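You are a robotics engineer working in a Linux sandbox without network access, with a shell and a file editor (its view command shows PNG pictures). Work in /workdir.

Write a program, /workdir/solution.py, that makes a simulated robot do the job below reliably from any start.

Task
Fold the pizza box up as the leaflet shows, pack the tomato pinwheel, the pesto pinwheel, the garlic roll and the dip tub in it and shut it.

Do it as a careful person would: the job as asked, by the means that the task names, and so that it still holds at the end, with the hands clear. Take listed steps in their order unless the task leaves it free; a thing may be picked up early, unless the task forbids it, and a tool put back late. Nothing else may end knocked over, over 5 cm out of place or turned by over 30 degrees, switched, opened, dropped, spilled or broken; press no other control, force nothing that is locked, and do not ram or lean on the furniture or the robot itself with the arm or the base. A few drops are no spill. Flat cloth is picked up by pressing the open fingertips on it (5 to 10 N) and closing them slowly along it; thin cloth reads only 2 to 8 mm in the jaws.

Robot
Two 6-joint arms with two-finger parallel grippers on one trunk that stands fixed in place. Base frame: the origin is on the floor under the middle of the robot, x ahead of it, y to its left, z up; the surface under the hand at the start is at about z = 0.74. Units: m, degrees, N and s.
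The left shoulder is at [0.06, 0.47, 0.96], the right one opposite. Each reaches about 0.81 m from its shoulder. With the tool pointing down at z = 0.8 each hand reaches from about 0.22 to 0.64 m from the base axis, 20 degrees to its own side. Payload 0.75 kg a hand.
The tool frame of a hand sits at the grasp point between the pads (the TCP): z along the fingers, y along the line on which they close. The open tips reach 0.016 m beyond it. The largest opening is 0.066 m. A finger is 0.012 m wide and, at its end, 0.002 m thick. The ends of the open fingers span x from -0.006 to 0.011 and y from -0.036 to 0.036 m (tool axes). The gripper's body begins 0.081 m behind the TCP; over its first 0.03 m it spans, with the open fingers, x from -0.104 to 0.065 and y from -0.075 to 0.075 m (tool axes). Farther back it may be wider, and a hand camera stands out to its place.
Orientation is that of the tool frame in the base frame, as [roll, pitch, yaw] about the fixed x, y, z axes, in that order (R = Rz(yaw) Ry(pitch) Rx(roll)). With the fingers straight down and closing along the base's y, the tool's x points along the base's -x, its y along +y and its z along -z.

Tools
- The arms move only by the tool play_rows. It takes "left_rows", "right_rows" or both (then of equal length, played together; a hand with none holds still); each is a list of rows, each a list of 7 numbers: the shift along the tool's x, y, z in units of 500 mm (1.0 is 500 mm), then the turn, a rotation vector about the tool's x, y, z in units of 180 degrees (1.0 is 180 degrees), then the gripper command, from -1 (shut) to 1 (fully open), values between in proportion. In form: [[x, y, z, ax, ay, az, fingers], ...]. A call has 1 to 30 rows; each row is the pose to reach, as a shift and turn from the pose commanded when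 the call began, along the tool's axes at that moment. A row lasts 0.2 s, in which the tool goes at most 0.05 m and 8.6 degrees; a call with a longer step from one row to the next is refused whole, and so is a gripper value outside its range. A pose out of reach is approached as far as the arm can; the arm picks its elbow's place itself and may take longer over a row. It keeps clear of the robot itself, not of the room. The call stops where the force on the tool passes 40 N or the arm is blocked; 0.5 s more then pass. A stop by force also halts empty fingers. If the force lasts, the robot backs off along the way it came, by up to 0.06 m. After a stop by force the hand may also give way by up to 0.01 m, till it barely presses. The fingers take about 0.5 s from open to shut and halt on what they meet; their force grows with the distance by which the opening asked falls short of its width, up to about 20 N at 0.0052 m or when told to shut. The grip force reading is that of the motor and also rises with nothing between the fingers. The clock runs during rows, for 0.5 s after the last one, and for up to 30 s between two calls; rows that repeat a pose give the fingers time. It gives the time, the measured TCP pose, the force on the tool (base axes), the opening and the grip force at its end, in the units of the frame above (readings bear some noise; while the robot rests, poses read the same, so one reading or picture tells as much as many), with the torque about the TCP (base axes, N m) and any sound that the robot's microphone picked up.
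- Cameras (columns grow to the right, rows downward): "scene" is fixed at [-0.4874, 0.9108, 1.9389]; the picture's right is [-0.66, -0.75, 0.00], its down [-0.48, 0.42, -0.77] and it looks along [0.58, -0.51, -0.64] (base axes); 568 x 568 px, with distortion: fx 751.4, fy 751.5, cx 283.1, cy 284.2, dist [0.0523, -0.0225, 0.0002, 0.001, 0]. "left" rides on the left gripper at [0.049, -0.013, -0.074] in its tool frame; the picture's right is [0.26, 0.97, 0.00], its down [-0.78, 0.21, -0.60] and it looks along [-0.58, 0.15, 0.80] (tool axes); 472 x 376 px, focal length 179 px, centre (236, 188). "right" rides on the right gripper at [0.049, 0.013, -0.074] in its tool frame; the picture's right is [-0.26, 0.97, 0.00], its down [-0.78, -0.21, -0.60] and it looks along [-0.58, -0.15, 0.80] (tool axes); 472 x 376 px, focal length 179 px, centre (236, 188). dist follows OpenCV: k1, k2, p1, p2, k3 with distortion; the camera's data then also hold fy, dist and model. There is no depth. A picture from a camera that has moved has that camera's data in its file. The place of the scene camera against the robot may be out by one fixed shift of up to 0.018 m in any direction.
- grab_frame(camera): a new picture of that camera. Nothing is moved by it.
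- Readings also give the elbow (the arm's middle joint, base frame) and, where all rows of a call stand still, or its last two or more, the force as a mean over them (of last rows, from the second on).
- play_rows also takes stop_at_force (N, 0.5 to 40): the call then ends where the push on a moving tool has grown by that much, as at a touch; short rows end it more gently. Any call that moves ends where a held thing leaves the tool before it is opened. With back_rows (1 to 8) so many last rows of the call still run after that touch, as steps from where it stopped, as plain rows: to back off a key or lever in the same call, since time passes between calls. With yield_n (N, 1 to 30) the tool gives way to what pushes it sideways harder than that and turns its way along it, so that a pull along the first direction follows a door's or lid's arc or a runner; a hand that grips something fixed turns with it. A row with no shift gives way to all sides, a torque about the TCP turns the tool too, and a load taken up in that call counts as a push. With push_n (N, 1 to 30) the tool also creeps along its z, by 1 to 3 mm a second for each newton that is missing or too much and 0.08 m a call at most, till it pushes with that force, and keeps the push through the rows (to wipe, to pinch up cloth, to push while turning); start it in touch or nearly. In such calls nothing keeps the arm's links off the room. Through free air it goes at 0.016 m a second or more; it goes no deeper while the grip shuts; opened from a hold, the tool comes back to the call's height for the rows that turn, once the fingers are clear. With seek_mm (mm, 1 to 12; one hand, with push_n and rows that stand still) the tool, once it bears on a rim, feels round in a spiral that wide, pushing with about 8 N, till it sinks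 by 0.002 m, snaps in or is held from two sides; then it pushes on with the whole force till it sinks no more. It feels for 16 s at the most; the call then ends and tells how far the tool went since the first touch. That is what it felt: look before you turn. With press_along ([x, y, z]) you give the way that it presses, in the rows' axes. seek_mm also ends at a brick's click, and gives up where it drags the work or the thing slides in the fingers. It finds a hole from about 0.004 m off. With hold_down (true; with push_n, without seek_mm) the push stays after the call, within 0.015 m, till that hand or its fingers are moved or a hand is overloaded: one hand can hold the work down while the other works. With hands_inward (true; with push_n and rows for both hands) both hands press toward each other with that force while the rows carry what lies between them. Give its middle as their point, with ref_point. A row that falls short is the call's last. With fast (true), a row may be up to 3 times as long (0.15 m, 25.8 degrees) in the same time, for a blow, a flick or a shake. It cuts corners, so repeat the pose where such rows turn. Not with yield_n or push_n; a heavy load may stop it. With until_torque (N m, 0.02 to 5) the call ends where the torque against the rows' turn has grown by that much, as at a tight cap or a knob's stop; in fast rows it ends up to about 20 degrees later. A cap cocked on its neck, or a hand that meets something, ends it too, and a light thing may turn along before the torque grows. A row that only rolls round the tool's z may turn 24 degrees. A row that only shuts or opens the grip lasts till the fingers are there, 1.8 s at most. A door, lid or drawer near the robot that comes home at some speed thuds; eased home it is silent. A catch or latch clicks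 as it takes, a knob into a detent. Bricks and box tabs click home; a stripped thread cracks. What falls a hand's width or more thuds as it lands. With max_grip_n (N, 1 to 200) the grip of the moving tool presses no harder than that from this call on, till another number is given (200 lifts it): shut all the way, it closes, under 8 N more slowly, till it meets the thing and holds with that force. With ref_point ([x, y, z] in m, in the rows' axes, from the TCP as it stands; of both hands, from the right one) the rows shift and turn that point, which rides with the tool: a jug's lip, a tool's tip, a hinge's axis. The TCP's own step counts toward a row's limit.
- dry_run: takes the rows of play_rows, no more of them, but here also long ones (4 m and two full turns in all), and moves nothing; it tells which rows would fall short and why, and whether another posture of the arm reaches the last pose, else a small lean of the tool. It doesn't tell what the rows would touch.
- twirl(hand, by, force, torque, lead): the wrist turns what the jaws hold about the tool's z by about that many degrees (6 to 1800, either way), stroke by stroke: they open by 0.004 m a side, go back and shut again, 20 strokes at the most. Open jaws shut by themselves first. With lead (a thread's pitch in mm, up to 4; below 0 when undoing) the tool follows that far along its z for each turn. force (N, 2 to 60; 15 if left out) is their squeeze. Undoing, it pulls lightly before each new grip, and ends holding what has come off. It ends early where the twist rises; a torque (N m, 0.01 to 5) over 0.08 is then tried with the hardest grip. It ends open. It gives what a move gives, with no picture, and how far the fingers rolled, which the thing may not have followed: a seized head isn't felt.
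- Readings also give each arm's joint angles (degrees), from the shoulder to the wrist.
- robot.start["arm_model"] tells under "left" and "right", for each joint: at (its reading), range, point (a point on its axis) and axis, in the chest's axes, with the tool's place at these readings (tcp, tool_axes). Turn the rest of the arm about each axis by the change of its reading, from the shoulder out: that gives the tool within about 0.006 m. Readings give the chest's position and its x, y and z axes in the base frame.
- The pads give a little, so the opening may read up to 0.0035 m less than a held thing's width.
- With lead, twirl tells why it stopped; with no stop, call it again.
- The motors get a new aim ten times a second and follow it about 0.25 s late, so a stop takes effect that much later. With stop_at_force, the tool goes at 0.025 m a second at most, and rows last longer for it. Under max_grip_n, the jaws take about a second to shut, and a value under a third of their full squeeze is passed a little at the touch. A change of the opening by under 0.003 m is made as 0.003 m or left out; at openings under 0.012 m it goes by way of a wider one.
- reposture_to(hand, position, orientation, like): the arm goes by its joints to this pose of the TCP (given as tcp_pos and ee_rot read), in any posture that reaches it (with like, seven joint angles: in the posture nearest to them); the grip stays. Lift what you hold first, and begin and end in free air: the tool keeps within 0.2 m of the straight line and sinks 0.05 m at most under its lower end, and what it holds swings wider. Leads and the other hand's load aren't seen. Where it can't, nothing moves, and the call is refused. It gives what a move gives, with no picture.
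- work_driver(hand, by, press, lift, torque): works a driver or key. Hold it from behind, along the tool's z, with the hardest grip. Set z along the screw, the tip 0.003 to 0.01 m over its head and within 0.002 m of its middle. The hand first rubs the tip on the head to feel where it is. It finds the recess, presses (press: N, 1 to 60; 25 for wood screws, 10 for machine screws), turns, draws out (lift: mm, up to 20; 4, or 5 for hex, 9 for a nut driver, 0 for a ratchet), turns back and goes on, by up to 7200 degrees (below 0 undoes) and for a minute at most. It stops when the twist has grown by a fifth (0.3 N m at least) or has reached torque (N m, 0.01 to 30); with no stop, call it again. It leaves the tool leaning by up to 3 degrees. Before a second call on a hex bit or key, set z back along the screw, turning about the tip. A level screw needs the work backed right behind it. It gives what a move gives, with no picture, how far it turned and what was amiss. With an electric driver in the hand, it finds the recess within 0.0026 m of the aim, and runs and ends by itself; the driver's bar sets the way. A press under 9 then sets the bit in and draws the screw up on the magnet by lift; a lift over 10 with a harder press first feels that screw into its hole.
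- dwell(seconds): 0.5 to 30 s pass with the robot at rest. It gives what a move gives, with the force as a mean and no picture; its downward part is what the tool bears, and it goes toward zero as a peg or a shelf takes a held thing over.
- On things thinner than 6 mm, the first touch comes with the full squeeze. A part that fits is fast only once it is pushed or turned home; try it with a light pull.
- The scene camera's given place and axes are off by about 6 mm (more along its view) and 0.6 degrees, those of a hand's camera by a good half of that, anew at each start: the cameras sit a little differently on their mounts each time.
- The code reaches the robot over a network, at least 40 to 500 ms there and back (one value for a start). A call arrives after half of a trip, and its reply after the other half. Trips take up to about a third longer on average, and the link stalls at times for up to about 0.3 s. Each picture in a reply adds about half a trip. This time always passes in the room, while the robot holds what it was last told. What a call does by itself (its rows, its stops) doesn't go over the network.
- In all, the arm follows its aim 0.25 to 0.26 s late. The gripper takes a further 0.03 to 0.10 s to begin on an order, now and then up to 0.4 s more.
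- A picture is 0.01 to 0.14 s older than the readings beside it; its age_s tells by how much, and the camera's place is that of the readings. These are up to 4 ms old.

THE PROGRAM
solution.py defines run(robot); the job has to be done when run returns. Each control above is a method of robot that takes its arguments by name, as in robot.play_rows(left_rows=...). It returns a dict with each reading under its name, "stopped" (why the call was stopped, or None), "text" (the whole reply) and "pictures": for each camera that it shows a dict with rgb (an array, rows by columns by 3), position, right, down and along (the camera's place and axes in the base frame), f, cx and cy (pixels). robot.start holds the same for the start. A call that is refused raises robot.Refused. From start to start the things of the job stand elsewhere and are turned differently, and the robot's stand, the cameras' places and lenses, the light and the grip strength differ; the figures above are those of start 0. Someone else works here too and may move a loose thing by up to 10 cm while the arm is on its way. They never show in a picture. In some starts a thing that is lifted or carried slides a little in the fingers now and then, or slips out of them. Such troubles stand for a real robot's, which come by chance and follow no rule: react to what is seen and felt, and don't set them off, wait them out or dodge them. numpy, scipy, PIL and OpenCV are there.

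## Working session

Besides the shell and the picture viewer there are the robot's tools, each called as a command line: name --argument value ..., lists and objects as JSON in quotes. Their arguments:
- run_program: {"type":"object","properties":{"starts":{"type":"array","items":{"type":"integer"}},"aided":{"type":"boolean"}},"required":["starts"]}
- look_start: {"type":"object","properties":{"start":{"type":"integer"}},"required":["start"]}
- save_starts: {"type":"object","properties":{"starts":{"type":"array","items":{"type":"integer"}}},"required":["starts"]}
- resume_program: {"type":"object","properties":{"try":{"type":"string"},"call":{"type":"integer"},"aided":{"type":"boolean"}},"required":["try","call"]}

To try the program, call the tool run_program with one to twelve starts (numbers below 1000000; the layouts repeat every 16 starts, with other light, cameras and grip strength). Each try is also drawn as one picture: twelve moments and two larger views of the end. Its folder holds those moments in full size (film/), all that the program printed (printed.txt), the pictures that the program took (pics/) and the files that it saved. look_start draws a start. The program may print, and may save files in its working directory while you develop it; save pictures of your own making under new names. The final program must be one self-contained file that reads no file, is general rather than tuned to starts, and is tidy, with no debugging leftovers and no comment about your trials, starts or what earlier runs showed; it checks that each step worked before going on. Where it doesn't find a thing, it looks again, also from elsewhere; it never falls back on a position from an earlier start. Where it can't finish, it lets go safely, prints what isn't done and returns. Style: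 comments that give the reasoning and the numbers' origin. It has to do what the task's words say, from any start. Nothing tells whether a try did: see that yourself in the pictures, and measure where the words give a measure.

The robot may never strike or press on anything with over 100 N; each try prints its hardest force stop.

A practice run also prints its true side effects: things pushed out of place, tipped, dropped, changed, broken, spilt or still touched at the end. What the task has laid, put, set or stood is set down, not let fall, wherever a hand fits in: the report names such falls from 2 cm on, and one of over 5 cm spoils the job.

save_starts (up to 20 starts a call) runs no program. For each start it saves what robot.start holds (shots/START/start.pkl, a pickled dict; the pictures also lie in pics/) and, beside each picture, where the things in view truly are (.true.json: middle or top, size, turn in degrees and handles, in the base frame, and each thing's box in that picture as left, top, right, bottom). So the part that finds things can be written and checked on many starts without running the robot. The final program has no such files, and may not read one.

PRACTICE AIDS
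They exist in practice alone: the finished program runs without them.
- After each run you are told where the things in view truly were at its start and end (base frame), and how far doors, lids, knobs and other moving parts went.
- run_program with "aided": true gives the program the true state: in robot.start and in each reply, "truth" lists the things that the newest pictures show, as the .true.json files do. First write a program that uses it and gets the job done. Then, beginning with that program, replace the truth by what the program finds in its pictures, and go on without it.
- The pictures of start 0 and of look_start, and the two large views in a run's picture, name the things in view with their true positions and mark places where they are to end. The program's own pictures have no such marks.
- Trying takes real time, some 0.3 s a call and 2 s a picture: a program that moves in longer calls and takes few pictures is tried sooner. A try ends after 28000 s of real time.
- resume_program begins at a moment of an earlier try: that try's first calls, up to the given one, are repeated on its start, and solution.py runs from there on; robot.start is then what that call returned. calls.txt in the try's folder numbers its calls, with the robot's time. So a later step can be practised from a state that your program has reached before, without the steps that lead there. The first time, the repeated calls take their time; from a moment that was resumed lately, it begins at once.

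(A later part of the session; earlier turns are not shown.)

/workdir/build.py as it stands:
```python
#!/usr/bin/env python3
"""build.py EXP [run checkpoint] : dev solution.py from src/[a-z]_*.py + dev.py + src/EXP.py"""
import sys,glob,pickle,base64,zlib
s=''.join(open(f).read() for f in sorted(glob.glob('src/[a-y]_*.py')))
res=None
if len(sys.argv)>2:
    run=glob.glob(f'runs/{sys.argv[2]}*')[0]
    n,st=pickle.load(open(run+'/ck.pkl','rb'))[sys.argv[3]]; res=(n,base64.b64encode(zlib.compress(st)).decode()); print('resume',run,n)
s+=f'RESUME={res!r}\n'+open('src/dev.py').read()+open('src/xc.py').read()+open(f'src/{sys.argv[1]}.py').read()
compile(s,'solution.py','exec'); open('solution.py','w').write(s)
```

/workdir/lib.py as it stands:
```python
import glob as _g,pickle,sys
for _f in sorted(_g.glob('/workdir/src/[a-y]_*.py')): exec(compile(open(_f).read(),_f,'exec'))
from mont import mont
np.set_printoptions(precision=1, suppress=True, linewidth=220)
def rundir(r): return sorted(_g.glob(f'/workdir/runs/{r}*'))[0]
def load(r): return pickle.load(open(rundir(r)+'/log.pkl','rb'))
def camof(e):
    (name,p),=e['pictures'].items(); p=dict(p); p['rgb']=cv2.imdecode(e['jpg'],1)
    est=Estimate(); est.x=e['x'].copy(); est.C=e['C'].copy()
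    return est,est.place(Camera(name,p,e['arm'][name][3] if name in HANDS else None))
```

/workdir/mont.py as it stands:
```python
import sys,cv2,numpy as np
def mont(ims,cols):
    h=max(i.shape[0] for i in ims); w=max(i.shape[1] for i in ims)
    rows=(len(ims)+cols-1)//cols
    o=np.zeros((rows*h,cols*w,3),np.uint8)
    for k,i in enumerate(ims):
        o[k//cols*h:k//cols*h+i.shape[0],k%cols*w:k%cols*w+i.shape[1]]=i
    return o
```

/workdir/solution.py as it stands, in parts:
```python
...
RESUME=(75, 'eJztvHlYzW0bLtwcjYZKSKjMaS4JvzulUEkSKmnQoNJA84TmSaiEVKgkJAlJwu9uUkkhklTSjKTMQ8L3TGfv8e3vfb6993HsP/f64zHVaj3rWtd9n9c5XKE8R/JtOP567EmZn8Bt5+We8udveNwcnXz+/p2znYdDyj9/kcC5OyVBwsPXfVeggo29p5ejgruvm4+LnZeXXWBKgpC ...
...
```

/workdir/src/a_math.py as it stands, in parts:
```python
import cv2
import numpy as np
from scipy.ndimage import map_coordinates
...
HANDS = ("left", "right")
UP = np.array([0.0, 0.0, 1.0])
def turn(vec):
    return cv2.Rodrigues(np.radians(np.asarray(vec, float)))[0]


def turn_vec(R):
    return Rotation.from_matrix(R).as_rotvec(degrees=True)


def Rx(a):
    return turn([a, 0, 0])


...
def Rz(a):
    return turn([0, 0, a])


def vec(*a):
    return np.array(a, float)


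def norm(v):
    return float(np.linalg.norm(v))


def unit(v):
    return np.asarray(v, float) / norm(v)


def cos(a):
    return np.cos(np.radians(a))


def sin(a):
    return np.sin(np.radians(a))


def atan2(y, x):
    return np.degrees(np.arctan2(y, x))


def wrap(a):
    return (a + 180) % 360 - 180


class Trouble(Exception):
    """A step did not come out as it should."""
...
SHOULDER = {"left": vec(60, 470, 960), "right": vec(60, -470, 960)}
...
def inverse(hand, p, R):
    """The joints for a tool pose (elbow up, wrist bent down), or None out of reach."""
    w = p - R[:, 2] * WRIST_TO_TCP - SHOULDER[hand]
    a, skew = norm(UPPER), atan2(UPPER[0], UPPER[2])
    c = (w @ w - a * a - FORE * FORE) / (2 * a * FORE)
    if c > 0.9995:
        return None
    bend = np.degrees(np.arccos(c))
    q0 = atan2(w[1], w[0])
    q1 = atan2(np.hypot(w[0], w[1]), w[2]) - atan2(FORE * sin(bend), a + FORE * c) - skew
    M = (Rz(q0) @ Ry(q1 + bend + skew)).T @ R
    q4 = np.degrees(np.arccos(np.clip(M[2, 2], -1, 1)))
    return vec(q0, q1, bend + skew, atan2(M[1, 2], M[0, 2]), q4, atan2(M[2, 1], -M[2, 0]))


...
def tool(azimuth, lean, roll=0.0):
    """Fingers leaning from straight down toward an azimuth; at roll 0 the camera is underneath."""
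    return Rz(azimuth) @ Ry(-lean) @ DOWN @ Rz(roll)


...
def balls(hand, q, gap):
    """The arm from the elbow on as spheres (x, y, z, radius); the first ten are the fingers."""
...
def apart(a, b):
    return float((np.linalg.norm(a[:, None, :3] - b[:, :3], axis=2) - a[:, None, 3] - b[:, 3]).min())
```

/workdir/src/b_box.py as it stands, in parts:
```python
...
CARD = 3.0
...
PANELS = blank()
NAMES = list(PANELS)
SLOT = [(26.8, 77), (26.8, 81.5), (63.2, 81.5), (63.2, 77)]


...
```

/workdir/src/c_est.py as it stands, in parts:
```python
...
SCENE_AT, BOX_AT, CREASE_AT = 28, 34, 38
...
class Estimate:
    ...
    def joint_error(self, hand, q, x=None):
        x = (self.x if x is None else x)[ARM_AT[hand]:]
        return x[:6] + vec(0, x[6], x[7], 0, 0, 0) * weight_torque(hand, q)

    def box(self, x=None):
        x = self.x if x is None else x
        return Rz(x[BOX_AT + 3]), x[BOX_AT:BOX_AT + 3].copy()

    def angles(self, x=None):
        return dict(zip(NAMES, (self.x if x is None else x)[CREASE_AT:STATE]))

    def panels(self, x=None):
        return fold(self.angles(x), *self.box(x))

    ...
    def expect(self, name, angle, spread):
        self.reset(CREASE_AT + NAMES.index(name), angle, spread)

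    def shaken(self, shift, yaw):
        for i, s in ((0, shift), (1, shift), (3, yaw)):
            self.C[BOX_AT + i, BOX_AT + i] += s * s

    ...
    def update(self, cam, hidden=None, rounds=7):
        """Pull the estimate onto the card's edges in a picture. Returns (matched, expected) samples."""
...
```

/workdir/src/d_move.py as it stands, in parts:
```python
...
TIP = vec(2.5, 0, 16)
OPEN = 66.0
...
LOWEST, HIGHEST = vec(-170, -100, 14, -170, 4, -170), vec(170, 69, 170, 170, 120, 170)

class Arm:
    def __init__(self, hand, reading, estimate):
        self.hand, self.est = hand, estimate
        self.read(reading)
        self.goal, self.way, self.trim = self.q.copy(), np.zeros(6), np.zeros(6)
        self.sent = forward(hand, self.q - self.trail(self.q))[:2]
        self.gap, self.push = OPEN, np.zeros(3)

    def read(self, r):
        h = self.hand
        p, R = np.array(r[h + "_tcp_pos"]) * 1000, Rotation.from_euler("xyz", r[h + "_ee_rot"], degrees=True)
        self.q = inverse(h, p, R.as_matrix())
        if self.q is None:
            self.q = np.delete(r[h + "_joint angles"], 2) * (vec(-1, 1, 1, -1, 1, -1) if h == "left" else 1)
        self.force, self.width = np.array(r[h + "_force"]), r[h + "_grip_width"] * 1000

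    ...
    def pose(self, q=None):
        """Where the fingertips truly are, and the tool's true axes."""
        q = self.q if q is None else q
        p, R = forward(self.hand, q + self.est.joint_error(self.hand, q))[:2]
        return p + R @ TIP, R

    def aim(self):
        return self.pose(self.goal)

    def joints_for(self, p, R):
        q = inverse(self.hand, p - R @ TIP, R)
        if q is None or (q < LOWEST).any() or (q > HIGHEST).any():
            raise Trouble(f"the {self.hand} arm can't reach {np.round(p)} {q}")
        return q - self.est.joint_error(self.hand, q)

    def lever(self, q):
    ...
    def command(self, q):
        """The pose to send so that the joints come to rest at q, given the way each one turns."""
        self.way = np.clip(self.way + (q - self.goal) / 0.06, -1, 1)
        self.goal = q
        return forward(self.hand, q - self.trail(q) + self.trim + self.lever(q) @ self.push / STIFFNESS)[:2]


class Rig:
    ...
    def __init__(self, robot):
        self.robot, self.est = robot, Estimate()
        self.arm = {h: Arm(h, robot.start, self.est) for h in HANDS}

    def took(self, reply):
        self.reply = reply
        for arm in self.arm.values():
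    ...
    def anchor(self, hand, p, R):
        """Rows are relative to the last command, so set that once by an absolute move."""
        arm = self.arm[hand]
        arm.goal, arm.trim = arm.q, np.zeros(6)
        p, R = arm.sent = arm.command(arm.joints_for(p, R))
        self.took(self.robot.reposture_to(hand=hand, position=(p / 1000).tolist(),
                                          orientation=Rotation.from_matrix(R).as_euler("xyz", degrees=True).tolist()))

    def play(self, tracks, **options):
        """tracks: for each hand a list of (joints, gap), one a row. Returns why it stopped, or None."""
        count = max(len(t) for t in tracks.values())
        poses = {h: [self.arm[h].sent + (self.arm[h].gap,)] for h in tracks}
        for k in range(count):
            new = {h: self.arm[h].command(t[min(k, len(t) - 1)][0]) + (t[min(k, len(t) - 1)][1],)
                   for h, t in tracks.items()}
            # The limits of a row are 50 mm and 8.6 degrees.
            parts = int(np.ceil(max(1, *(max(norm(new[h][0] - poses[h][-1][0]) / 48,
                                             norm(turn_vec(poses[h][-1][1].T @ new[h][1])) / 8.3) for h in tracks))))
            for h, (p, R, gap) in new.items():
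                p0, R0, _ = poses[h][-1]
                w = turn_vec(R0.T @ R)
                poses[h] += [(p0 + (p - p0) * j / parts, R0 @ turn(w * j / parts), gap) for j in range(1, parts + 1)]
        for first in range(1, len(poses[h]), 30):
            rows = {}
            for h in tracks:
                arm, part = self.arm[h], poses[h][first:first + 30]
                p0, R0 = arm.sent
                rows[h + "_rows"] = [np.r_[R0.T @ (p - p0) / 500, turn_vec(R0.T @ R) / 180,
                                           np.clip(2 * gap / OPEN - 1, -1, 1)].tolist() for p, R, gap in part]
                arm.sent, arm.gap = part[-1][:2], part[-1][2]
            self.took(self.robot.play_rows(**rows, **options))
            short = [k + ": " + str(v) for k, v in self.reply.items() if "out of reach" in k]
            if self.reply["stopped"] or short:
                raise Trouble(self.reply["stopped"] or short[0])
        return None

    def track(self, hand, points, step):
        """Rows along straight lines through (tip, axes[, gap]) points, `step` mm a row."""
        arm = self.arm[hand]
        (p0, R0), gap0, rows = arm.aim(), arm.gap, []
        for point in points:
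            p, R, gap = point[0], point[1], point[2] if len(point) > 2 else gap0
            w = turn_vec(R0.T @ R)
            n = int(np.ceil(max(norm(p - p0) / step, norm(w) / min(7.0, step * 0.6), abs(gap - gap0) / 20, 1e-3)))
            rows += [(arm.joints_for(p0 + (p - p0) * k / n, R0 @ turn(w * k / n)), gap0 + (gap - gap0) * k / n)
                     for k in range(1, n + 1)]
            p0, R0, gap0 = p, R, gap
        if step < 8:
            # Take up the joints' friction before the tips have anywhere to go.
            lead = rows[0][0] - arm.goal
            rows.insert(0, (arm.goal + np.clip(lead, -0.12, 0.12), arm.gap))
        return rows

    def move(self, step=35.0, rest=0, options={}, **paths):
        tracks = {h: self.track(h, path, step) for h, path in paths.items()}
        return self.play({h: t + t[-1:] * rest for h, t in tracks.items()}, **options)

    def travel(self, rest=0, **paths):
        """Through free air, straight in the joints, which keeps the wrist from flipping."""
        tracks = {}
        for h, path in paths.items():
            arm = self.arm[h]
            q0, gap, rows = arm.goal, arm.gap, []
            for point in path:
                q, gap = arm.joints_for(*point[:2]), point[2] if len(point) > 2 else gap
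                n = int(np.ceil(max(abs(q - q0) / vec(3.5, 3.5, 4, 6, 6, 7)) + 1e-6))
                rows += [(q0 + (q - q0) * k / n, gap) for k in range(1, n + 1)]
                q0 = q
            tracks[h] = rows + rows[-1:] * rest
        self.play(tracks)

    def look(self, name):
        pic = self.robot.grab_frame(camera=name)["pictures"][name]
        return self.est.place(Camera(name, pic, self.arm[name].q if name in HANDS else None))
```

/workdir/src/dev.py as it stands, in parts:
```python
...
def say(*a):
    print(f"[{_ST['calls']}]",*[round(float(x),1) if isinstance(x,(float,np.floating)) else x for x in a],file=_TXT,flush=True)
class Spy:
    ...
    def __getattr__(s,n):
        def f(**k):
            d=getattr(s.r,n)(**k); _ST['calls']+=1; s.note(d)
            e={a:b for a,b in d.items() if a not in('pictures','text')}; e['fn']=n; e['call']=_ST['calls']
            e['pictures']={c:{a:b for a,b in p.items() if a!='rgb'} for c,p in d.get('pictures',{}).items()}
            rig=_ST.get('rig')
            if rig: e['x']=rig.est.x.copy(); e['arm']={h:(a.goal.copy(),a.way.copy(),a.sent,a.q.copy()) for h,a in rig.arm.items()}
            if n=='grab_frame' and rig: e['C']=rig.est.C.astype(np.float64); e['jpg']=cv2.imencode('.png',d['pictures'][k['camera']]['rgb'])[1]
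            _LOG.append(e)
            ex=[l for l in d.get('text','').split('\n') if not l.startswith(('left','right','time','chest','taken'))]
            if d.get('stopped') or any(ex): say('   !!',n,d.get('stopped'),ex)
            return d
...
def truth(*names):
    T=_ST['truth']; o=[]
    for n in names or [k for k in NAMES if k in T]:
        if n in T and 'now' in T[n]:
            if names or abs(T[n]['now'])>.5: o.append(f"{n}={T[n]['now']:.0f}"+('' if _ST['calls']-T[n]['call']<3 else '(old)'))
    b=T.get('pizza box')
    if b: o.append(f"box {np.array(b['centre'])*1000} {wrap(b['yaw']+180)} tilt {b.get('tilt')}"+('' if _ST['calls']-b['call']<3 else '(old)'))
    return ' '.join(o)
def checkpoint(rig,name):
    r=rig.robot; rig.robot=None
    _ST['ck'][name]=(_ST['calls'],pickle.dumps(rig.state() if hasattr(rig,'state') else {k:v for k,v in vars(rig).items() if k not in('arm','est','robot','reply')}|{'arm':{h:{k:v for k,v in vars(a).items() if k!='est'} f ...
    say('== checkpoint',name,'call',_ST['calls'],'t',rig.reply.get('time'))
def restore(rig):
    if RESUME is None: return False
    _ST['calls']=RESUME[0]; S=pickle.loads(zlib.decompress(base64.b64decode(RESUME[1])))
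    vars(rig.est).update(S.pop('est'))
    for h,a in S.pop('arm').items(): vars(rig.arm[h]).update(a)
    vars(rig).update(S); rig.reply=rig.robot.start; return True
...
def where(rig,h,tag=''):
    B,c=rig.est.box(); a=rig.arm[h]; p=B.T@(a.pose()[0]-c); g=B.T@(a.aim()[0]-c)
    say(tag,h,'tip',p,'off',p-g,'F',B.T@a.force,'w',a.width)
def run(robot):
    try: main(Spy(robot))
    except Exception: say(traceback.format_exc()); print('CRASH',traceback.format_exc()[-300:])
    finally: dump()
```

```bash
cd /workdir && python3 - <<'EOF'
s=open('src/d_move.py').read()
i=s.index('    def travel(self'); j=s.index('    def look(self')
s=s[:i]+'''    def room(self, hand, q, gap, other=None):
        """The distances of an arm from the other arm, the furniture, the food and the box."""
        b = balls(hand, q + self.est.joint_error(hand, q), gap)
        p, r = b[:, :3], b[:, 3]
        arm = self.arm[OTHER[hand]]
        to_block = lambda p, lo, hi: np.linalg.norm(p - np.clip(p, lo, hi), axis=1) - r
        far = {"arm": apart(b, balls(arm.hand, arm.goal if other is None else other, arm.gap))}
        for name, (lo, hi) in self.blocks.items():
            far[name] = to_block(p, lo, hi).min()
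        far["box"] = min(to_block((p - t) @ R, *PANEL_BLOCK[name]).min() for name, (R, t) in self.shape.items())
        return far

    def route(self, hand, q1, gap):
        """Joint rows through free air: straight in the joints if that is clear, else over the top."""
        arm = self.arm[hand]
        self.shape = self.est.panels()
        widest = max(gap, arm.gap)
        free = lambda q: min(self.room(hand, q, widest).values())

        def raised(q, by):
            p, R = arm.pose(q)
            back = unit((SHOULDER[hand] - p) * [1, 1, 0])
            for share in (0, 0.3, 0.6, 1):
                if arm.reaches(p + by * (UP + share * back), R):
                    return arm.joints_for(p + by * (UP + share * back), R)
            return q

        def rows(*stops):
            out = []
            for a, b in zip(stops, stops[1:]):
                n = int(np.ceil(max(abs(b - a) / vec(3, 3, 3.5, 6, 6, 7)) + 1e-6))
                out += [a + (b - a) * k / n for k in range(1, n + 1)]
            return out

        q0, home = arm.goal, arm.joints_for(*PARK[hand])
        enough = min(15, free(q0) - 1, free(q1) - 1)
        ways = [(), *[(raised(q0, by), raised(q1, by)) for by in (30, 70, 120)]]
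        ways += [(ways[2][0], home, ways[2][1]), (ways[3][0], home, ways[3][1])]
        best = None
        for way in ways:
            track = rows(q0, *way, q1)
            least = min(map(free, track))
            if best is None or least > best[0]:
                best = least, track
            if least >= enough:
                break
        if best[0] < min(enough, 0) - 3:
            raise Trouble(f"the {hand} hand has no free way")
        return best[1]

    def travel(self, hand, p, R, gap, rest=0):
        track = self.route(hand, self.arm[hand].joints_for(p, R), gap)
        self.play({hand: [(q, gap) for q in track + track[-1:] * rest]})

    def settle(self, hand, within=1.5, most=12.0, tries=3):
        """Make up for the give of the joints under load, by at most `most` mm."""
        arm = self.arm[hand]
        for _ in range(tries):
            miss = norm(arm.aim()[0] - arm.pose()[0])
            if miss < within or most <= 0:
                break
            arm.trim = arm.trim + (arm.goal - arm.q) * min(0.9, most / miss)
            most -= 0.9 * miss
            self.play({hand: [(arm.goal, arm.gap)] * 2})

'''+s[j:]
s=s.replace('''    def joints_for(self, p, R):
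        q = inverse(self.hand, p - R @ TIP, R)
        if q is None or (q < LOWEST).any() or (q > HIGHEST).any():
            raise Trouble(f"the {self.hand} arm can't reach {np.round(p)} {q}")
        return q - self.est.joint_error(self.hand, q)
''','''    def reaches(self, p, R):
        q = inverse(self.hand, p - R @ TIP, R)
        return q is not None and (q >= LOWEST).all() and (q <= HIGHEST).all()

    def joints_for(self, p, R):
        q = inverse(self.hand, p - R @ TIP, R)
        if not self.reaches(p, R):
            raise Trouble(f"the {self.hand} arm can't reach {np.round(p)} {q}")
        return q - self.est.joint_error(self.hand, q)

    def relax(self):
        self.push, self.trim = np.zeros(3), np.zeros(6)
''')
s=s.replace('''        self.arm = {h: Arm(h, robot.start, self.est) for h in HANDS}
''','''        self.arm = {h: Arm(h, robot.start, self.est) for h in HANDS}
        self.blocks = {"table": ((265, -900, 0), (2000, 900, 740)), "stand": ((-900, -900, 0), (180, 900, 838)),
                       "leaflet": ((640, -240, 0), (900, 240, 1050)), "food": ((290, 185, 0), (700, 420, 783))}
''')
s=s.replace('''class Arm:''','''OTHER = {"left": "right", "right": "left"}
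PARK = {"left": (vec(330, 400, 980), tool(-10, 10)), "right": (vec(330, -400, 980), tool(10, 10))}


class Arm:''')
s=s.replace('''            new = {h: self.arm[h].command(t[min(k, len(t) - 1)][0]) + (t[min(k, len(t) - 1)][1],)
                   for h, t in tracks.items()}
''','''            new = {}
            for h, track in tracks.items():
                q, gap, *push = track[min(k, len(track) - 1)]
                self.arm[h].push = push[0] if push else self.arm[h].push
                new[h] = self.arm[h].command(q) + (gap,)
''')
s=s.replace('''        (p0, R0), gap0, rows = arm.aim(), arm.gap, []
        for point in points:
            p, R, gap = point[0], point[1], point[2] if len(point) > 2 else gap0
            w = turn_vec(R0.T @ R)
            n = int(np.ceil(max(norm(p - p0) / step, norm(w) / min(7.0, step * 0.6), abs(gap - gap0) / 20, 1e-3)))
            rows += [(arm.joints_for(p0 + (p - p0) * k / n, R0 @ turn(w * k / n)), gap0 + (gap - gap0) * k / n)
                     for k in range(1, n + 1)]
            p0, R0, gap0 = p, R, gap
''','''        (p0, R0), gap0, push0, rows = arm.aim(), arm.gap, arm.push, []
        for point in points:
            p, R, gap, push = tuple(point) + (gap0, push0)[len(point) - 2:]
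            w = turn_vec(R0.T @ R)
            n = int(np.ceil(max(norm(p - p0) / step, norm(w) / min(7.0, step * 0.6), abs(gap - gap0) / (2 * step),
                                norm(push - push0) / 6, 1e-3)))
            for k in np.arange(1, n + 1) / n:
                rows.append((arm.joints_for(p0 + (p - p0) * k, R0 @ turn(w * k)), gap0 + (gap - gap0) * k,
                             push0 + (push - push0) * k))
            p0, R0, gap0, push0 = p, R, gap, push
''')
s=s.replace("(tip, axes[, gap]) points","(tip, axes[, gap[, push]]) points")
open('src/d_move.py','w').write(s)
s=open('src/b_box.py').read()
s=s.replace('NAMES = list(PANELS)\n','NAMES = list(PANELS)\nPANEL_BLOCK = {k: (np.r_[v[3].min(0), 0], np.r_[v[3].max(0), CARD]) for k, v in PANELS.items()}\n')
open('src/b_box.py','w').write(s)
EOF
cat > src/e_job.py <<'EOF'
# ---------------------------------------------------------------- folding

X, Y, NONE = vec(1, 0, 0), vec(0, 1, 0), np.zeros(3)
# Each hand leans away from its own shoulder; that adds reach and keeps the two hands apart.
AWAY = {"left": -Y, "right": Y}


def jaws(across, ramp, along, lean):
    """Tool axes that close along `across`, tips ahead by `ramp` that way and by `lean` toward `along`."""
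    down = across * sin(ramp) - UP * cos(ramp)
    z, x = down * cos(lean) + along * sin(lean), down * sin(lean) - along * cos(lean)
    return np.array([x, np.cross(z, x), z]).T


def tip_drop(R):
    """How far the lowest corner of a fingertip (10 by 2 mm) hangs under its middle."""
    return 5 * abs(R[2, 0]) + 2 * abs(R[2, 1])


def kept(angle):
    """The angle that a crease springs back to: it keeps 55 % of a bend, and loses 63 degrees at most."""
    return max(0.0, 0.55 * angle - 4, angle - 63)


class Hook:
    """The flat inner face of one open finger, as a ramp under a flap's edge. All in the box frame."""

    def __init__(self, hand, crease, out, length, ramp, along, lean):
        self.hand, self.crease, self.out, self.length = hand, vec(*crease, CARD / 2), out, length
        self.R = jaws(-out, ramp, along, lean)
        self.middle = (-out * cos(ramp) + UP * sin(ramp)) * OPEN / 2
        # The inner face itself slopes by 4 degrees.
        self.slope = 86 - ramp

    def at(self, out, up, push=NONE):
        p = self.crease + self.out * out
        p[2] = max(up, tip_drop(self.R))
        return p + self.middle, self.R, OPEN, push

    def bending(self, angle, force, depth=13):
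        """The pose that holds the flap at this angle, the tip `depth` past its edge."""
        face = max(angle, self.slope)
        out = self.length * cos(angle) + CARD / 2 * sin(angle) - depth * cos(face)
        up = self.length * sin(angle) + CARD / 2 * (1 - cos(angle)) - depth * sin(face)
        return self.at(out, up, (UP * cos(angle) - self.out * sin(angle)) * force)


class Job(Rig):
    # ---- moves in the box frame

    def world(self, point):
        B, c = self.est.box()
        return (c + B @ point[0], B @ point[1]) + tuple(point[2:3]) + tuple(B @ f for f in point[3:])

    def go(self, hand, point, rest=0):
        self.arm[hand].relax()
        self.travel(hand, *self.world(point)[:3], rest=rest)

    def slide(self, step, rest=0, **paths):
        self.move(step=step, rest=rest, **{h: [self.world(p) for p in path] for h, path in paths.items()})

    def here(self, hand, measured=False):
        B, c = self.est.box()
        p, R = self.arm[hand].pose() if measured else self.arm[hand].aim()
        return B.T @ (p - c), B.T @ R

    def lift(self, hand, by=60):
        arm = self.arm[hand]
        p, R = arm.aim()
        arm.trim = np.zeros(6)
        self.move(step=12, **{hand: [(p, R, arm.gap, NONE), (p + UP * 10, R), (p + UP * by, R)]})

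    def hold(self, hand, x, y, R=None, force=15):
        """Pin the card to the table with shut fingertips."""
        R = tool(-65 if hand == "left" else 65, 40) if R is None else R
        p = vec(x, y, CARD + tip_drop(R))
        self.go(hand, (p + UP * 65, R, 0))
        self.slide(8, **{hand: [(p + UP * 12, R), (p, R), (p, R, 0, -UP * force)]})

    def survey(self, *names):
        return [self.est.update(self.look(name)) for name in names or ("scene", "left", "right")]

    # ---- steps

    def drag(self, x, y, yaw):
        B, c = self.est.box()
        Q, to = Rz(yaw) @ B.T, vec(x, y, c[2])
        spots = {"left": (vec(-10, 50, 4), tool(-55, 25), 4), "right": (vec(30, -200, 4), tool(35, 10), 8)}
        paths = {}
        for hand, (p, R, force) in spots.items():
            p = c + B @ p
            self.travel(hand, p + UP * 30, R, 0)
            paths[hand] = (p, to + Q @ (p - c), R, force)
        self.move(step=6, **{h: [(p, R), (p, R, 0, -UP * f)] for h, (p, _, R, f) in paths.items()})
        rows = np.ceil(max(norm(b - a) for a, b, _, _ in paths.values()) / 6)
        tracks = {}
        for hand, (a, b, R, f) in paths.items():
            push = f * (0.5 * unit(b - a) - UP)
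            tracks[hand] = [(self.arm[hand].joints_for(c + (to - c) * k + Rz(wrap(yaw - atan2(B[1, 0], B[0, 0])) * k) @ (a - c), R), 0, push)
                            for k in np.arange(1, rows + 1) / rows]
        self.play(tracks)
        self.est.x[BOX_AT:BOX_AT + 2], self.est.x[BOX_AT + 3] = (x, y), yaw
        self.est.shaken(8, 4)
        self.move(step=12, **{h: [(b, R, 0, NONE), (b + UP * 80, R, OPEN)] for h, (_, b, R, _) in paths.items()})

    def get_under(self, hook, depth=14):
        """The flap is in the air: straddle its edge from above, then slide one finger beneath it."""
        n = hook.length
        self.slide(8, **{hook.hand: [hook.at(n + 14, 25), hook.at(n + 8, 0), hook.at(n - depth, 0)]})

    def sweep(self, hook, name, start, end, force):
        hand = hook.hand
        path = [hook.bending(a, force * min(1, a / 70)) for a in np.linspace(start, end, 16)]
        self.slide(5, **{hand: path})
        self.settle(hand)
        where(self, hand, 'swept'); say(truth(), self.room(hand, self.arm[hand].q, 66))
        self.arm[hand].trim = np.zeros(6)
        self.slide(8, **{hand: [hook.bending(a, 0) for a in np.linspace(end, kept(end) - 12, 8)]})
        self.est.expect(name, kept(end), 8)
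        self.lift(hand, 50)

    def far_side(self):
        hook = Hook("left", (81.5, 50), X, 50, 30, -Y, 45)
        self.go("left", hook.at(66, 55))
        R = jaws(X, -10, Y, 20)
        self.go("right", (vec(-124, -30, 30), R, 0))
        self.slide(4, right=[(vec(-124, -30, 4), R), (vec(-124, -30, -3), R, 0, -1.5 * UP)])
        say('seesaw', truth())
        self.get_under(hook); say('under', truth())
        self.slide(2, right=[(vec(-124, -30, 8), R, 0, NONE)])
        self.lift("right", 40); say('let go', truth())
        self.hold("right", 15, -15)
        self.est.expect("far", 18, 8)
        self.est.shaken(5, 2)
        say(self.survey()); cmp(self)
        self.sweep(hook, "far", 20, 140, 3.5)
        self.lift("right")

    def wall_pose(self, name, y, angle, lean, hand, up=26):
        s = 1 if name == "far" else -1
        return vec(s * (81.5 + up * cos(angle)), y, CARD / 2 + up * sin(angle)), jaws(-s * X, 90 - angle, AWAY[hand], lean)

    def grip_wall(self, hand, name, y, lean):
        angle = self.est.angles()[name]
        p, R = self.wall_pose(name, y, angle, lean, hand)
        above = self.wall_pose(name, y, angle, lean, hand, 72)[0]
        self.go(hand, (above, R, 36))
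        self.slide(8, rest=3, **{hand: [(p, R, 36), (p, R, 0)]})
        where(self, hand, 'gripped')

    def carry(self, hand, x, y, yaw):
        """Slide the gripped box over the table."""
        point = self.here(hand)
        self.est.x[BOX_AT:BOX_AT + 2], self.est.x[BOX_AT + 3] = (x, y), yaw
        self.est.shaken(4, 3)
        self.slide(7, **{hand: [point]})

    def rock(self, hand, name, by):
        """Turn the gripped wall about its crease, outward for by > 0: the rest of the blank rises."""
        p, R = self.here(hand)
        _, pivot, axis, _ = PANELS[name]
        Q = turn(-axis * by)
        self.slide(3, **{hand: [(pivot + Q @ (p - pivot), Q @ R)]})

    def let_go(self, hand):
        p, R = self.here(hand)
        self.slide(8, **{hand: [(p, R, 30), (p + UP * 50, R)]})

    def near_side(self):
        self.grip_wall("left", "far", 30, 38)
        self.carry("left", 410, -35, 8)
        hook = Hook("right", (-81.5, -45), -X, 50, 33, Y, 30)
        self.go("right", hook.at(66, 55))
        say(self.survey()); cmp(self)
        self.rock("left", "far", 11); say('rocked', truth())
        self.get_under(hook); say('under', truth())
        self.rock("left", "far", -6)
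        self.let_go("left"); say('let go', truth())
        self.hold("left", -15, 20)
        self.est.expect("near", 18, 8)
        self.est.shaken(5, 2)
        say(self.survey()); cmp(self)
        self.sweep(hook, "near", 20, 140, 3.5)

    def ear(self, hand, side, end):
        """One finger of the open jaws swings the ear round; then the jaws pinch it toward its wall."""
        name, s, e = f"{side} {end} ear", (1 if side == "far" else -1), (1 if end == "front" else -1)
        R, wall = jaws(X, 0, -e * Y, 22), self.est.angles()[side]
        hinge = vec(s * (81.5 + 42 * cos(wall)), e * 83.3, 42)

        def point(angle, gap=OPEN, force=1.0):
            ahead = -s * X * cos(angle) - e * Y * sin(angle)
            finger = hinge + 40 * (e * Y * cos(angle) - s * X * sin(angle)) - ahead * 7
            return finger + s * X * (gap / 2 + 3) + R[:, 2] * 14, R, gap, ahead * force

        first = point(-15, force=0)
        self.go(hand, (first[0] + UP * 45, R, OPEN))
        self.slide(7, **{hand: [first] + [point(a) for a in range(0, 121, 10)]})
        where(self, hand, 'round'); say(truth(side, name))
        p = hinge - e * Y * 32 + R[:, 2] * 14
        for gap in (30, 24, 20, 16):
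            self.slide(5, rest=2, **{hand: [(p - s * X * (gap / 2 - 2), R, gap, NONE)]})
            where(self, hand, gap); say(truth(side, name))
        self.slide(8, **{hand: [(p - s * X * 25, R, OPEN), (p - s * X * 25 + UP * 50, R)]})
        self.est.expect(name, 90, 10)
        say(self.survey()); cmp(self)


EOF
cat > src/xc.py <<'EOF'
def calib(rig):
    b=_ST['truth']['pizza box']; e=rig.est
    e.x[BOX_AT:BOX_AT+2]=np.array(b['centre'][:2])*1000; e.x[BOX_AT+3]=wrap(b['yaw']+180)
    for h in HANDS: rig.anchor(h,*PARK[h])
    say('scene',e.update(rig.look('scene')))
    for h,s in(('right',-1),('left',1)):
        for y,x,z,az,lean,roll in [(110,-30,130,55,0,0),(60,-70,90,20,25,-40),(60,30,90,90,25,40),(0,-40,70,50,35,60),(20,40,70,50,35,-60),(100,-90,60,45,5,70),(90,60,60,45,15,-50)]:
            B,c=e.box(); p=c+B@vec(x,y*s-(40 if s<0 else 0),z); R=tool(-s*az,lean,roll*s)
            try: rig.travel(h,p,R,66,rest=1)
            except Trouble as t: say(t); continue
            e.update(rig.look(h))
        rig.travel(h,*PARK[h],66)
def cmp(rig):
    e=rig.est; T=_ST['truth']; b=T['pizza box']; A=e.angles()
    d=e.x[BOX_AT:BOX_AT+4][[0,1,3]]; t=np.r_[np.array(b['centre'][:2])*1000,wrap(b['yaw']+180)]
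    say('   est',d,'err',d-t,' '.join(f"{n}={A[n]:.0f}/{T[n]['now']:.0f}" for n in NAMES if n in T and 'now' in T[n] and max(abs(A[n]),abs(T[n]['now']))>2))
EOF
python3 - <<'EOF'
s=open('/workdir/src/dev.py').read()
s=s.replace("if isinstance(x,(float,np.floating)) else x for x in a]","if isinstance(x,(float,np.floating)) else {k:round(float(v)) for k,v in x.items()} if isinstance(x,dict) else x for x in a]")
s=s.replace("if k not in('arm','est','robot','reply')","if k not in('arm','est','robot','reply','shape')")
s=s.replace("            if d.get('stopped') or any(ex)","            ex=[l for l in ex if not l.startswith('stops so far')]\n            if d.get('stopped') or any(ex)")
s=s.replace("except Exception: say(traceback.format_exc()); print('CRASH',traceback.format_exc()[-300:])","except Exception: say('\\n'.join(l for l in traceback.format_exc().split('\\n') if not l.strip().startswith(('~','^')))[-900:]); print('CRASH')")
s+='''def stages(rig,*steps):
    restore(rig); on=RESUME is None or RESUME[2] not in [n for n,_ in steps]
    for n,f in steps:
        if on: f(); checkpoint(rig,n)
        elif n==RESUME[2]: on=True
'''
open('/workdir/src/dev.py','w').write(s)
s=open('/workdir/build.py').read()
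s=s.replace("base64.b64encode(zlib.compress(st)).decode())","base64.b64encode(zlib.compress(st)).decode(),sys.argv[3])")
open('/workdir/build.py','w').write(s)
EOF
cat > src/x2.py <<'EOF'
def main(robot):
    j=_ST['rig']=Job(robot); e=j.est
    def drag():
        j.drag(352,-32,8); say(j.survey()); cmp(j)
    def far(): j.far_side(); say(j.survey()); cmp(j)
    def near(): j.near_side(); say(j.survey()); cmp(j)
    def ears():
        j.ear('right','near','back'); j.ear('right','far','back')
    stages(j,('dragged',drag),('far',far),('near',near),('ears',ears))
EOF
./build.py x2 005 cal
```

```text
resume runs/005_start13 33
```

resume_program --try "runs/005_start13" --call 33 --aided true

```text
start 13: the program ran to its end; ended at 141 s after 39 calls; force stops 0; side effects: pizza box left side is still touched; picture: runs/017_start13/film.png
truly, at the start (base frame, m): pizza box middle [0.416, -0.017, 0.741], turned -172.0 degrees; tomato pinwheel middle [0.354, 0.251, 0.764], turned -53.0 degrees; pizza box inside top [0.416, -0.019, 0.743], turned -172.0 degrees; pesto pinwheel middle [0.406, 0.321, 0.764], turned 77.0 degrees; garlic roll middle [0.473, 0.264, 0.767], turned -83.0 degrees; dip tub middle [0.523, 0.335, 0.767], turned -83.0 degrees; serving board middle [0.437, 0.293, 0.746], turned -83.0 degrees; pizza box right side middle [0.31, -0.032, 0.741], turned to 0.0 degrees (shut 90.0, open 0.0); pizza box right front ear middle [0.294, 0.079, 0.741], turned to -0.0 degrees (shut 90.0, open 0.0); pizza box right back ear middle [0.327, -0.142, 0.741], turned to 0.0 degrees (shut 90.0, open 0.0); pizza box front wall middle [0.399, 0.094, 0.741], turned to -0.0 degrees (shut 90.0, open 0.0); pizza box back wall middle [0.432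, -0.127, 0.741], turned to -0.0 degrees (shut 90.0, open 0.0); pizza box wall top middle [0.395, 0.122, 0.741], turned to -0.0 degrees (shut 90.0, open 0.0); pizza box inner wall middle [0.391, 0.149, 0.741], turned to 0.0 degrees (shut 90.0, open 0.0); pizza box right lid wing middle [0.353, -0.25, 0.741], turned to 0.0 degrees (shut 90.0, open 0.0); pizza box left side middle [0.521, -0.001, 0.741], turned to 0.0 degrees (shut 90.0, open 0.0)
truly, at the end (base frame, m): pizza box middle [0.41, -0.033, 0.743], turned -172.0 degrees; tomato pinwheel middle [0.354, 0.251, 0.764], turned -53.0 degrees; pizza box inside top [0.411, -0.035, 0.745], turned -172.0 degrees; pesto pinwheel middle [0.406, 0.321, 0.764], turned 77.0 degrees; garlic roll middle [0.473, 0.264, 0.767], turned -83.0 degrees; dip tub middle [0.523, 0.335, 0.767], turned -83.0 degrees; pizza box left side middle [0.501, -0.02, 0.767], turned to 66.1 degrees (shut 90.0, open 0.0); pizza box left front ear middle [0.485, 0.091, 0.767], turned to -0.6 degrees (shut 90.0, open 0.0); pizza box right side middle [0.305, -0.048, 0.743], turned to 1.3 degrees (shut 90.0, open 0.0); pizza box right back ear middle [0.321, -0.158, 0.744], turned to 0.5 degrees (shut 90.0, open 0.0); pizza box front wall middle [0.394, 0.078, 0.743], turned to 0.2 degrees (shut 90.0, open 0.0); pizza box wall top middle [0.39, 0.106, 0.743], turned to 0.0 degrees (shut 90.0, open 0.0); pizza box left back ear middle [0.517, -0.13, 0.767], turned to -0.5 degrees (shut 90.0, open 0.0); pizza box inner wall middle [0.386, 0.133, 0.743], turned to -0.0 degrees (shut 90.0, open 0.0); pizza box back wall middle [0.426, -0.144, 0.743], turned to -0.5 degrees (shut 90.0, open 0.0); pizza box right front ear middle [0.289, 0.063, 0.743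], turned to 0.1 degrees (shut 90.0, open 0.0)
truly, parts that move: pizza box right side turns from 90 (shut) to 0 (open) degrees: 0 at the start, -5 to 1.4 on the way, 1.3 at the end; pizza box right front ear turns from 90 (shut) to 0 (open) degrees: -0 at the start, -0 to 0.1 on the way, 0.1 at the end; pizza box right back ear turns from 90 (shut) to 0 (open) degrees: 0 at the start, 0 to 0.6 on the way, 0.5 at the end; pizza box front wall turns from 90 (shut) to 0 (open) degrees: -0 at the start, -0 to 0.3 on the way, 0.2 at the end; pizza box back wall turns from 90 (shut) to 0 (open) degrees: -0 at the start, -1.4 to 0.2 on the way, -0.5 at the end; pizza box wall top turns from 90 (shut) to 0 (open) degrees: -0 at the start, -0 to -0 on the way, 0 at the end; pizza box inner wall turns from 90 (shut) to 0 (open) degrees: 0 at the start, 0 to 0 on the way, -0 at the end; pizza box right lid wing turns from 90 (shut) to 0 (open) degrees: 0 at the start, 0 to 0.2 on the way, 0.2 at the end
CRASH
```

```bash
cd /workdir && cat $(ls -d runs/* | tail -1)/log.txt
```

```text
[41] [(281, 361), (201, 233), (127, 129)]
[41]    est [368.3 -29.6   6.4] err [ 2.3 -0.6 -0.6] 
[41] == checkpoint dragged call 41 t 82.8
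[44] seesaw back=-1 near=-2 box [363. -29. 762.] 7.0 tilt 12
[45] under back=-1 near=-5 box [364. -29. 760.] 7.0 tilt 11
[47] let go near=-2 box [359. -30. 748.] 7.0 tilt 4
[52] [(295, 405), (150, 186), (35, 59)]
[52]    est [363.  -30.7   7.2] err [3.  0.3 0.2] far=17/19
[57] swept left tip [26.7 50.5 44.2] off [1.1 0.5 1.2] F [ 2.7  5.  10. ] w 65.9
[57] far=140 far front ear=-12 far back ear=-12 near=1 near back ear=1 box [358. -30. 741.] 8.0 tilt 0 {'arm': 73, 'table': 24, 'stand': 158, 'leaflet': 153, 'food': 57, 'box': 21}
[63] [(173, 310), (145, 162), (70, 158)]
[63]    est [363.3 -30.9   7.2] err [ 5.3 -0.9 -0.8] far=77/78
[63] == checkpoint far call 63 t 120.8
[65] gripped left tip [86.3 30.6 23.2] off [-0.9  0.6 -3.7] F [-4.1  3.7  4. ] w 1.8
[71] [(263, 348), (67, 69), (147, 230)]
[71]    est [412.  -34.3   8.1] err [ 3.  -1.3  0.1] far=77/76
[72] rocked far=66 far front ear=-1 near=1 box [410. -33. 743.] 8.0 tilt 0
[72] ear(): j.near_side(); say(j.survey()); cmp(j)
  File "solution.py", line 831, in near_side
    self.get_under(hook); say('under', truth())
  File "solution.py", line 764, in get_under
    self.slide(8, **{hook.hand: [hook.at(n + 14, 25), hook.at(n + 8, 0), hook.at(n - depth, 0)]})
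  File "solution.py", line 715, in slide
    self.move(step=step, rest=rest, **{h: [self.world(p) for p in path] for h, path in paths.items()})
  File "solution.py", line 583, in move
    tracks = {h: self.track(h, path, step) for h, path in paths.items()}
  File "solution.py", line 573, in track
    rows.append((arm.joints_for(p0 + (p - p0) * k, R0 @ turn(w * k)), gap0 + (gap - gap0) * k,
  File "solution.py", line 492, in joints_for
    raise Trouble(f"the {self.hand} arm can't reach {np.round(p)} {q}")
<run_path>.Trouble: the right arm can't reach [300. -96. 790.] [  58.9   21.5  132.2 -170.3   17.3  121.4]
```

```bash
cd /workdir && cat > off.py <<'EOF'
from lib import *
def say(*a): pass
def truth(*a): return ''
def where(*a): pass
def cmp(*a): pass
def clr(*a): pass
class FakeRobot:
    start={'time':0}
    for h in HANDS:
        start[h+'_tcp_pos']=PARK[h][0]/1000; start[h+'_ee_rot']=Rotation.from_matrix(PARK[h][1]).as_euler('xyz',degrees=True); start[h+'_force']=[0,0,0]; start[h+'_grip_width']=.066
class Dry(Job):
    quiet=False
    def __init__(s,x,y,yaw,**ang):
        super().__init__(FakeRobot()); s.est.x[BOX_AT:BOX_AT+2]=x,y; s.est.x[BOX_AT+3]=yaw; s.reply={}
        for k,v in ang.items(): s.est.expect(k.replace('_',' '),v,1)
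    def survey(s,*a,**k): return []
    def settle(s,*a,**k): pass
    def play(s,tracks,**o):
        import inspect
        st=[f.function for f in inspect.stack()[1:7]]; st=[f for f in st if f not in('move','slide','travel','<module>','go','<lambda>')][:2]
        s.shape=s.est.panels()
        for h,t in tracks.items():
            a=s.arm[h]; Q=np.array([r[0] for r in t]); rs=[s.room(h,r[0],r[1]) for r in t]
            m={k:round(min(r[k] for r in rs)) for k in rs[0]}
            bb=min(body(s,h,r[0],r[1]) for r in t)
            warn=[f'{k}={v}' for k,v in m.items() if k not in('box','table') and v<15]+[f'body-box={bb:.0f}']*int(bb<10)+[f'q1={Q[:,1].max():.0f}']*int(Q[:,1].max()>66)+[f'q2={Q[:,2].min():.0f}']*int(Q[:,2].min()<35)+[f'q3={abs(Q[:,3]).max():.0f}']*int(abs(Q[:,3]).max()>120)+[f'q4={Q[:,4].min():.0f}']*int(Q[:,4].min()<20)+[f'q5={abs(Q[:,5]).max():.0f}']*int(abs(Q[:,5]).max()>155)
            if warn or not s.quiet: print(h[0],'<'.join(st),len(t),np.round(Q[-1]).astype(int),'arm',m['arm'],*warn)
            a.goal=a.q=Q[-1]; a.gap=t[-1][1]; a.width=a.gap
def body(s,h,q,gap):
    b=balls(h,q,gap)[8:]; p,r=b[:,:3],b[:,3]
    return min((p[:,2]-r-740).min(),min((np.linalg.norm((p-t)@R-np.clip((p-t)@R,*PANEL_BLOCK[n]),axis=1)-r).min() for n,(R,t) in s.shape.items()))
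def show(j,h,pt):
    p,R,gap=j.world(pt)[:3]; q=inverse(h,p-R@TIP,R); j.shape=j.est.panels()
    if q is None: return 'out of reach'
    return f"{np.round(q).astype(int)} "+' '.join(f'{k}={v:.0f}' for k,v in j.room(h,q,gap).items() if v<60)+f' body={body(j,h,q,gap):.0f}'
EOF
cat > t1.py <<'EOF'
from off import *
j=Dry(405,-35,17,far=78)
j.hold('left',-15,20)
for along,lean in((Y,15),(Y,0),(Y,-15),(-Y,0),(-Y,15)):
    h=Hook('right',(-81.5,-45),-X,50,33,along,lean)
    print(along,lean)
    for pt in(h.at(66,55),h.at(58,0),h.bending(70,0),h.bending(140,0)): print('   ',show(j,'right',pt))
for a in(78,48):
    print(show(j,'left',j.wall_pose('far',30,a,38,'left')+(0,)))
EOF
python3 t1.py
```

```text
l hold 19 [-59  35  94  33  13 -41] arm 303 q4=13
l hold 12 [-59  44  94  68   8 -76] arm 304 q4=8
[0. 1. 0.] 15
    [ 61  16 129 -86  10  32] table=52 stand=20 box=53 body=81
    [  60   26  128 -130   13   76] table=-1 stand=15 box=7 body=28
    [ 55  23 121 -84   7  25] arm=54 table=33 stand=57 box=30 body=60
    [ 51  29 113 -58   6  -4] arm=31 table=24 box=21 body=49
[0. 1. 0.] 0
    [ 68  20 120 -56  31   9] table=52 stand=16 box=53 body=82
    [ 67  29 119 -71  26  24] arm=44 table=-2 stand=5 box=7 body=28
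    [ 62  27 112 -56  28   3] arm=33 table=33 stand=48 box=30 body=62
    [ 58  32 105 -52  27  -5] arm=11 table=24 box=21 body=51
[0. 1. 0.] -15
    [ 73  27 109 -49  50   4] arm=55 table=52 stand=10 box=53 body=80
    [ 72  35 108 -54  46  11] arm=24 table=-1 stand=-1 box=7 body=27
    [ 67  33 101 -50  48   0] arm=8 table=33 stand=42 box=30 body=59
    [ 63  38  93 -49  48  -6] arm=-22 table=24 box=21 body=48
[-0. -1. -0.] 0
    [  68   19  121  -57   30 -171] table=52 stand=17 box=53 body=82
    [  67   28  120  -72   26 -156] arm=45 table=-2 stand=6 box=7 body=28
    [  62   26  113  -57   27 -177] arm=40 table=33 stand=50 box=30 body=62
    [ 58  31 106 -53  26 175] arm=22 table=24 box=21 body=51
[-0. -1. -0.] 15
    [  72   26  110  -49   50 -176] arm=52 table=52 stand=11 box=53 body=81
    [  71   34  109  -55   45 -168] arm=23 table=-1 stand=-0 box=7 body=28
    [ 67  33 102 -50  48 180] arm=13 table=33 stand=43 box=30 body=60
    [ 63  38  94 -49  47 175] arm=1 table=24 box=21 body=49
[-37  51  72 -50  40  66] table=25 box=-6 body=12
[-30  70  42 -58  72  50] table=17 leaflet=20 food=47 box=3 body=16
```

```bash
cd /workdir && python3 - <<'EOF'
s=open('src/e_job.py').read()
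i=s.index('    def hold(self'); j=s.index('    def survey(')
s=s[:i]+'''    def stance(self, hand, points, avoid=()):
        """Of some poses in the box frame, the one with most room for the hand's body and a well bent wrist."""
        other = self.arm[OTHER[hand]]
        swept = [balls(other.hand, other.goal, other.gap)]
        swept += [balls(other.hand, other.joints_for(*self.world(p)[:2]), p[2]) for p in avoid]
        swept, best, self.shape = np.concatenate(swept), None, self.est.panels()
        for point in points:
            p, R, gap = self.world(point)[:3]
            if not self.arm[hand].reaches(p, R):
                continue
            q = self.arm[hand].joints_for(p, R)
            b = balls(hand, q, gap)
            terms = vec(apart(b, swept), *self.distances(b[8:]).values(), 3 * (q[4] - 12), 5 * (69 - q[1]),
                        2 * (q[2] - 20), 130 - abs(q[3]), 2 * (168 - abs(q[5])))
            score = -np.exp(-terms / 12).sum()
            if best is None or score > best[0]:
                best = score, point, terms
        if best is None:
            raise Trouble(f"the {hand} hand can't reach the box")
        say('stance', hand, best[1][0], best[2])
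        return best[1]

    def hold(self, hand, spots, avoid=(), force=15):
        """Pin the card to the table with shut fingertips, out of the way of the other hand's path."""
        B, c = self.est.box()
        points = []
        for x, y in spots:
            away = B.T @ (c - SHOULDER[hand]) + [x, y, 0]
            for swerve, lean, roll in product((-60, -30, 0, 30, 60), (15, 27, 39, 50), (-90, -45, 0, 45, 90)):
                R = tool(atan2(away[1], away[0]) + swerve, lean, roll)
                points.append((vec(x, y, CARD + tip_drop(R)), R, 0))
        p, R, _ = self.stance(hand, points, avoid)
        self.go(hand, (p + UP * 20, R, 0))
        self.slide(6, **{hand: [(p, R), (p, R, 0, -UP * force)]})

'''+s[j:]
s=s.replace('''        self.hold("right", 15, -15)''','''        self.hold("right", [(15, -15), (10, -35), (0, 0)], hook.path(20, 140))''')
s=s.replace('''        self.hold("left", -15, 20)''','''        self.hold("left", [(-15, 20), (-10, 40), (0, 0), (10, 20)], hook.path(20, 140))''')
s=s.replace('''

class Job(Rig):''','''
    def path(self, start, end, force=0.0, count=8):
        return [self.bending(a, force * min(1, a / 70)) for a in np.linspace(start, end, count)]


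class Job(Rig):''')
s=s.replace('''        path = [hook.bending(a, force * min(1, a / 70)) for a in np.linspace(start, end, 16)]
        self.slide(5, **{hand: path})''','''        self.slide(5, **{hand: hook.path(start, end, force, 16)})''')
s=s.replace("[hook.bending(a, 0) for a in np.linspace(end, kept(end) - 12, 8)]","hook.path(end, kept(end) - 12)")
i=s.index('    def rock(self'); j=s.index('    def let_go(')
s=s[:i]+'''    def pitch(self, hand, about, by):
        """Turn the gripped box about the line y = about on the table; the front rises for by > 0."""
        (p, R), pivot = self.here(hand), vec(0, about, 0)
        self.slide(4, **{hand: [(pivot + Rx(by) @ (p - pivot), Rx(by) @ R)]})

'''+s[j:]
s=s.replace('''        self.carry("left", 410, -35, 8)
        hook = Hook("right", (-81.5, -45), -X, 50, 33, Y, 30)''','''        self.carry("left", 418, -35, 8)
        hook = Hook("right", (-81.5, -35), -X, 50, 30, Y, 0)''')
s=s.replace('''self.rock("left", "far", 11)''','''self.pitch("left", -340, 6)''').replace('''self.rock("left", "far", -6)''','''self.pitch("left", -340, -6)''')
open('src/e_job.py','w').write(s)
s=open('src/d_move.py').read()
i=s.index('    def room(self'); j=s.index('    def route(')
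s=s[:i]+'''    def distances(self, spheres):
        """How far some spheres are from the furniture, the food and the box."""
        p, r = spheres[:, :3], spheres[:, 3]
        to_block = lambda p, lo, hi: (np.linalg.norm(p - np.clip(p, lo, hi), axis=1) - r).min()
        far = {name: to_block(p, lo, hi) for name, (lo, hi) in self.blocks.items()}
        far["box"] = min(to_block((p - t) @ R, *PANEL_BLOCK[name]) for name, (R, t) in self.shape.items())
        return far

    def room(self, hand, q, gap):
        mine, other = balls(hand, q + self.est.joint_error(hand, q), gap), self.arm[OTHER[hand]]
        return dict(self.distances(mine), arm=apart(mine, balls(other.hand, other.goal, other.gap)))

'''+s[j:]
open('src/d_move.py','w').write(s)
s=open('src/a_math.py').read()
s=s.replace("import cv2\n","from itertools import product\n\nimport cv2\n",1)
open('src/a_math.py','w').write(s)
EOF
cat > t1.py <<'EOF'
from off import *
import time
j=Dry(360,-30,8); j.quiet=True
t=time.time()
j.far_side(); j.near_side(); print(time.time()-t)
j.ear('right','near','back'); j.ear('right','far','back')
EOF
python3 t1.py 2>&1 | tail -30
```

```text
r far_side 10 [ 55  34 109  38  35 -72] arm 153 stand=5
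Traceback (most recent call last):
  File "/workdir/t1.py", line 5, in <module>
    j.far_side(); j.near_side(); print(time.time()-t)
    ~~~~~~~~~~^^
  File "/workdir/src/e_job.py", line 158, in far_side
    say('seesaw', truth())
    ^^^
NameError: name 'say' is not defined
```

```bash
cd /workdir && sed -i 's/^class FakeRobot:/import lib\nlib.say,lib.truth,lib.where,lib.cmp=say,truth,where,cmp\nclass FakeRobot:/' off.py && python3 t1.py 2>&1 | tail -30
```

```text
r far_side 10 [ 55  34 109  38  35 -72] arm 153 stand=5
r far_side 7 [ 55  32 109  37  36 -71] arm 138 stand=5
r lift<far_side 5 [ 55  26 109  33  41 -65] arm 141 stand=10
l carry<near_side 10 [-35  61  53 -44  55  65] arm 64 body-box=5
r get_under<near_side 11 [ 66  34 106 -50  33   9] arm 136 stand=2
3.1609396934509277
r ear 19 [ 27  61  36  21  77 -75] arm 55 leaflet=-22
r ear 34 [ 33  55  57  23  60 -75] arm 78 leaflet=-22
```

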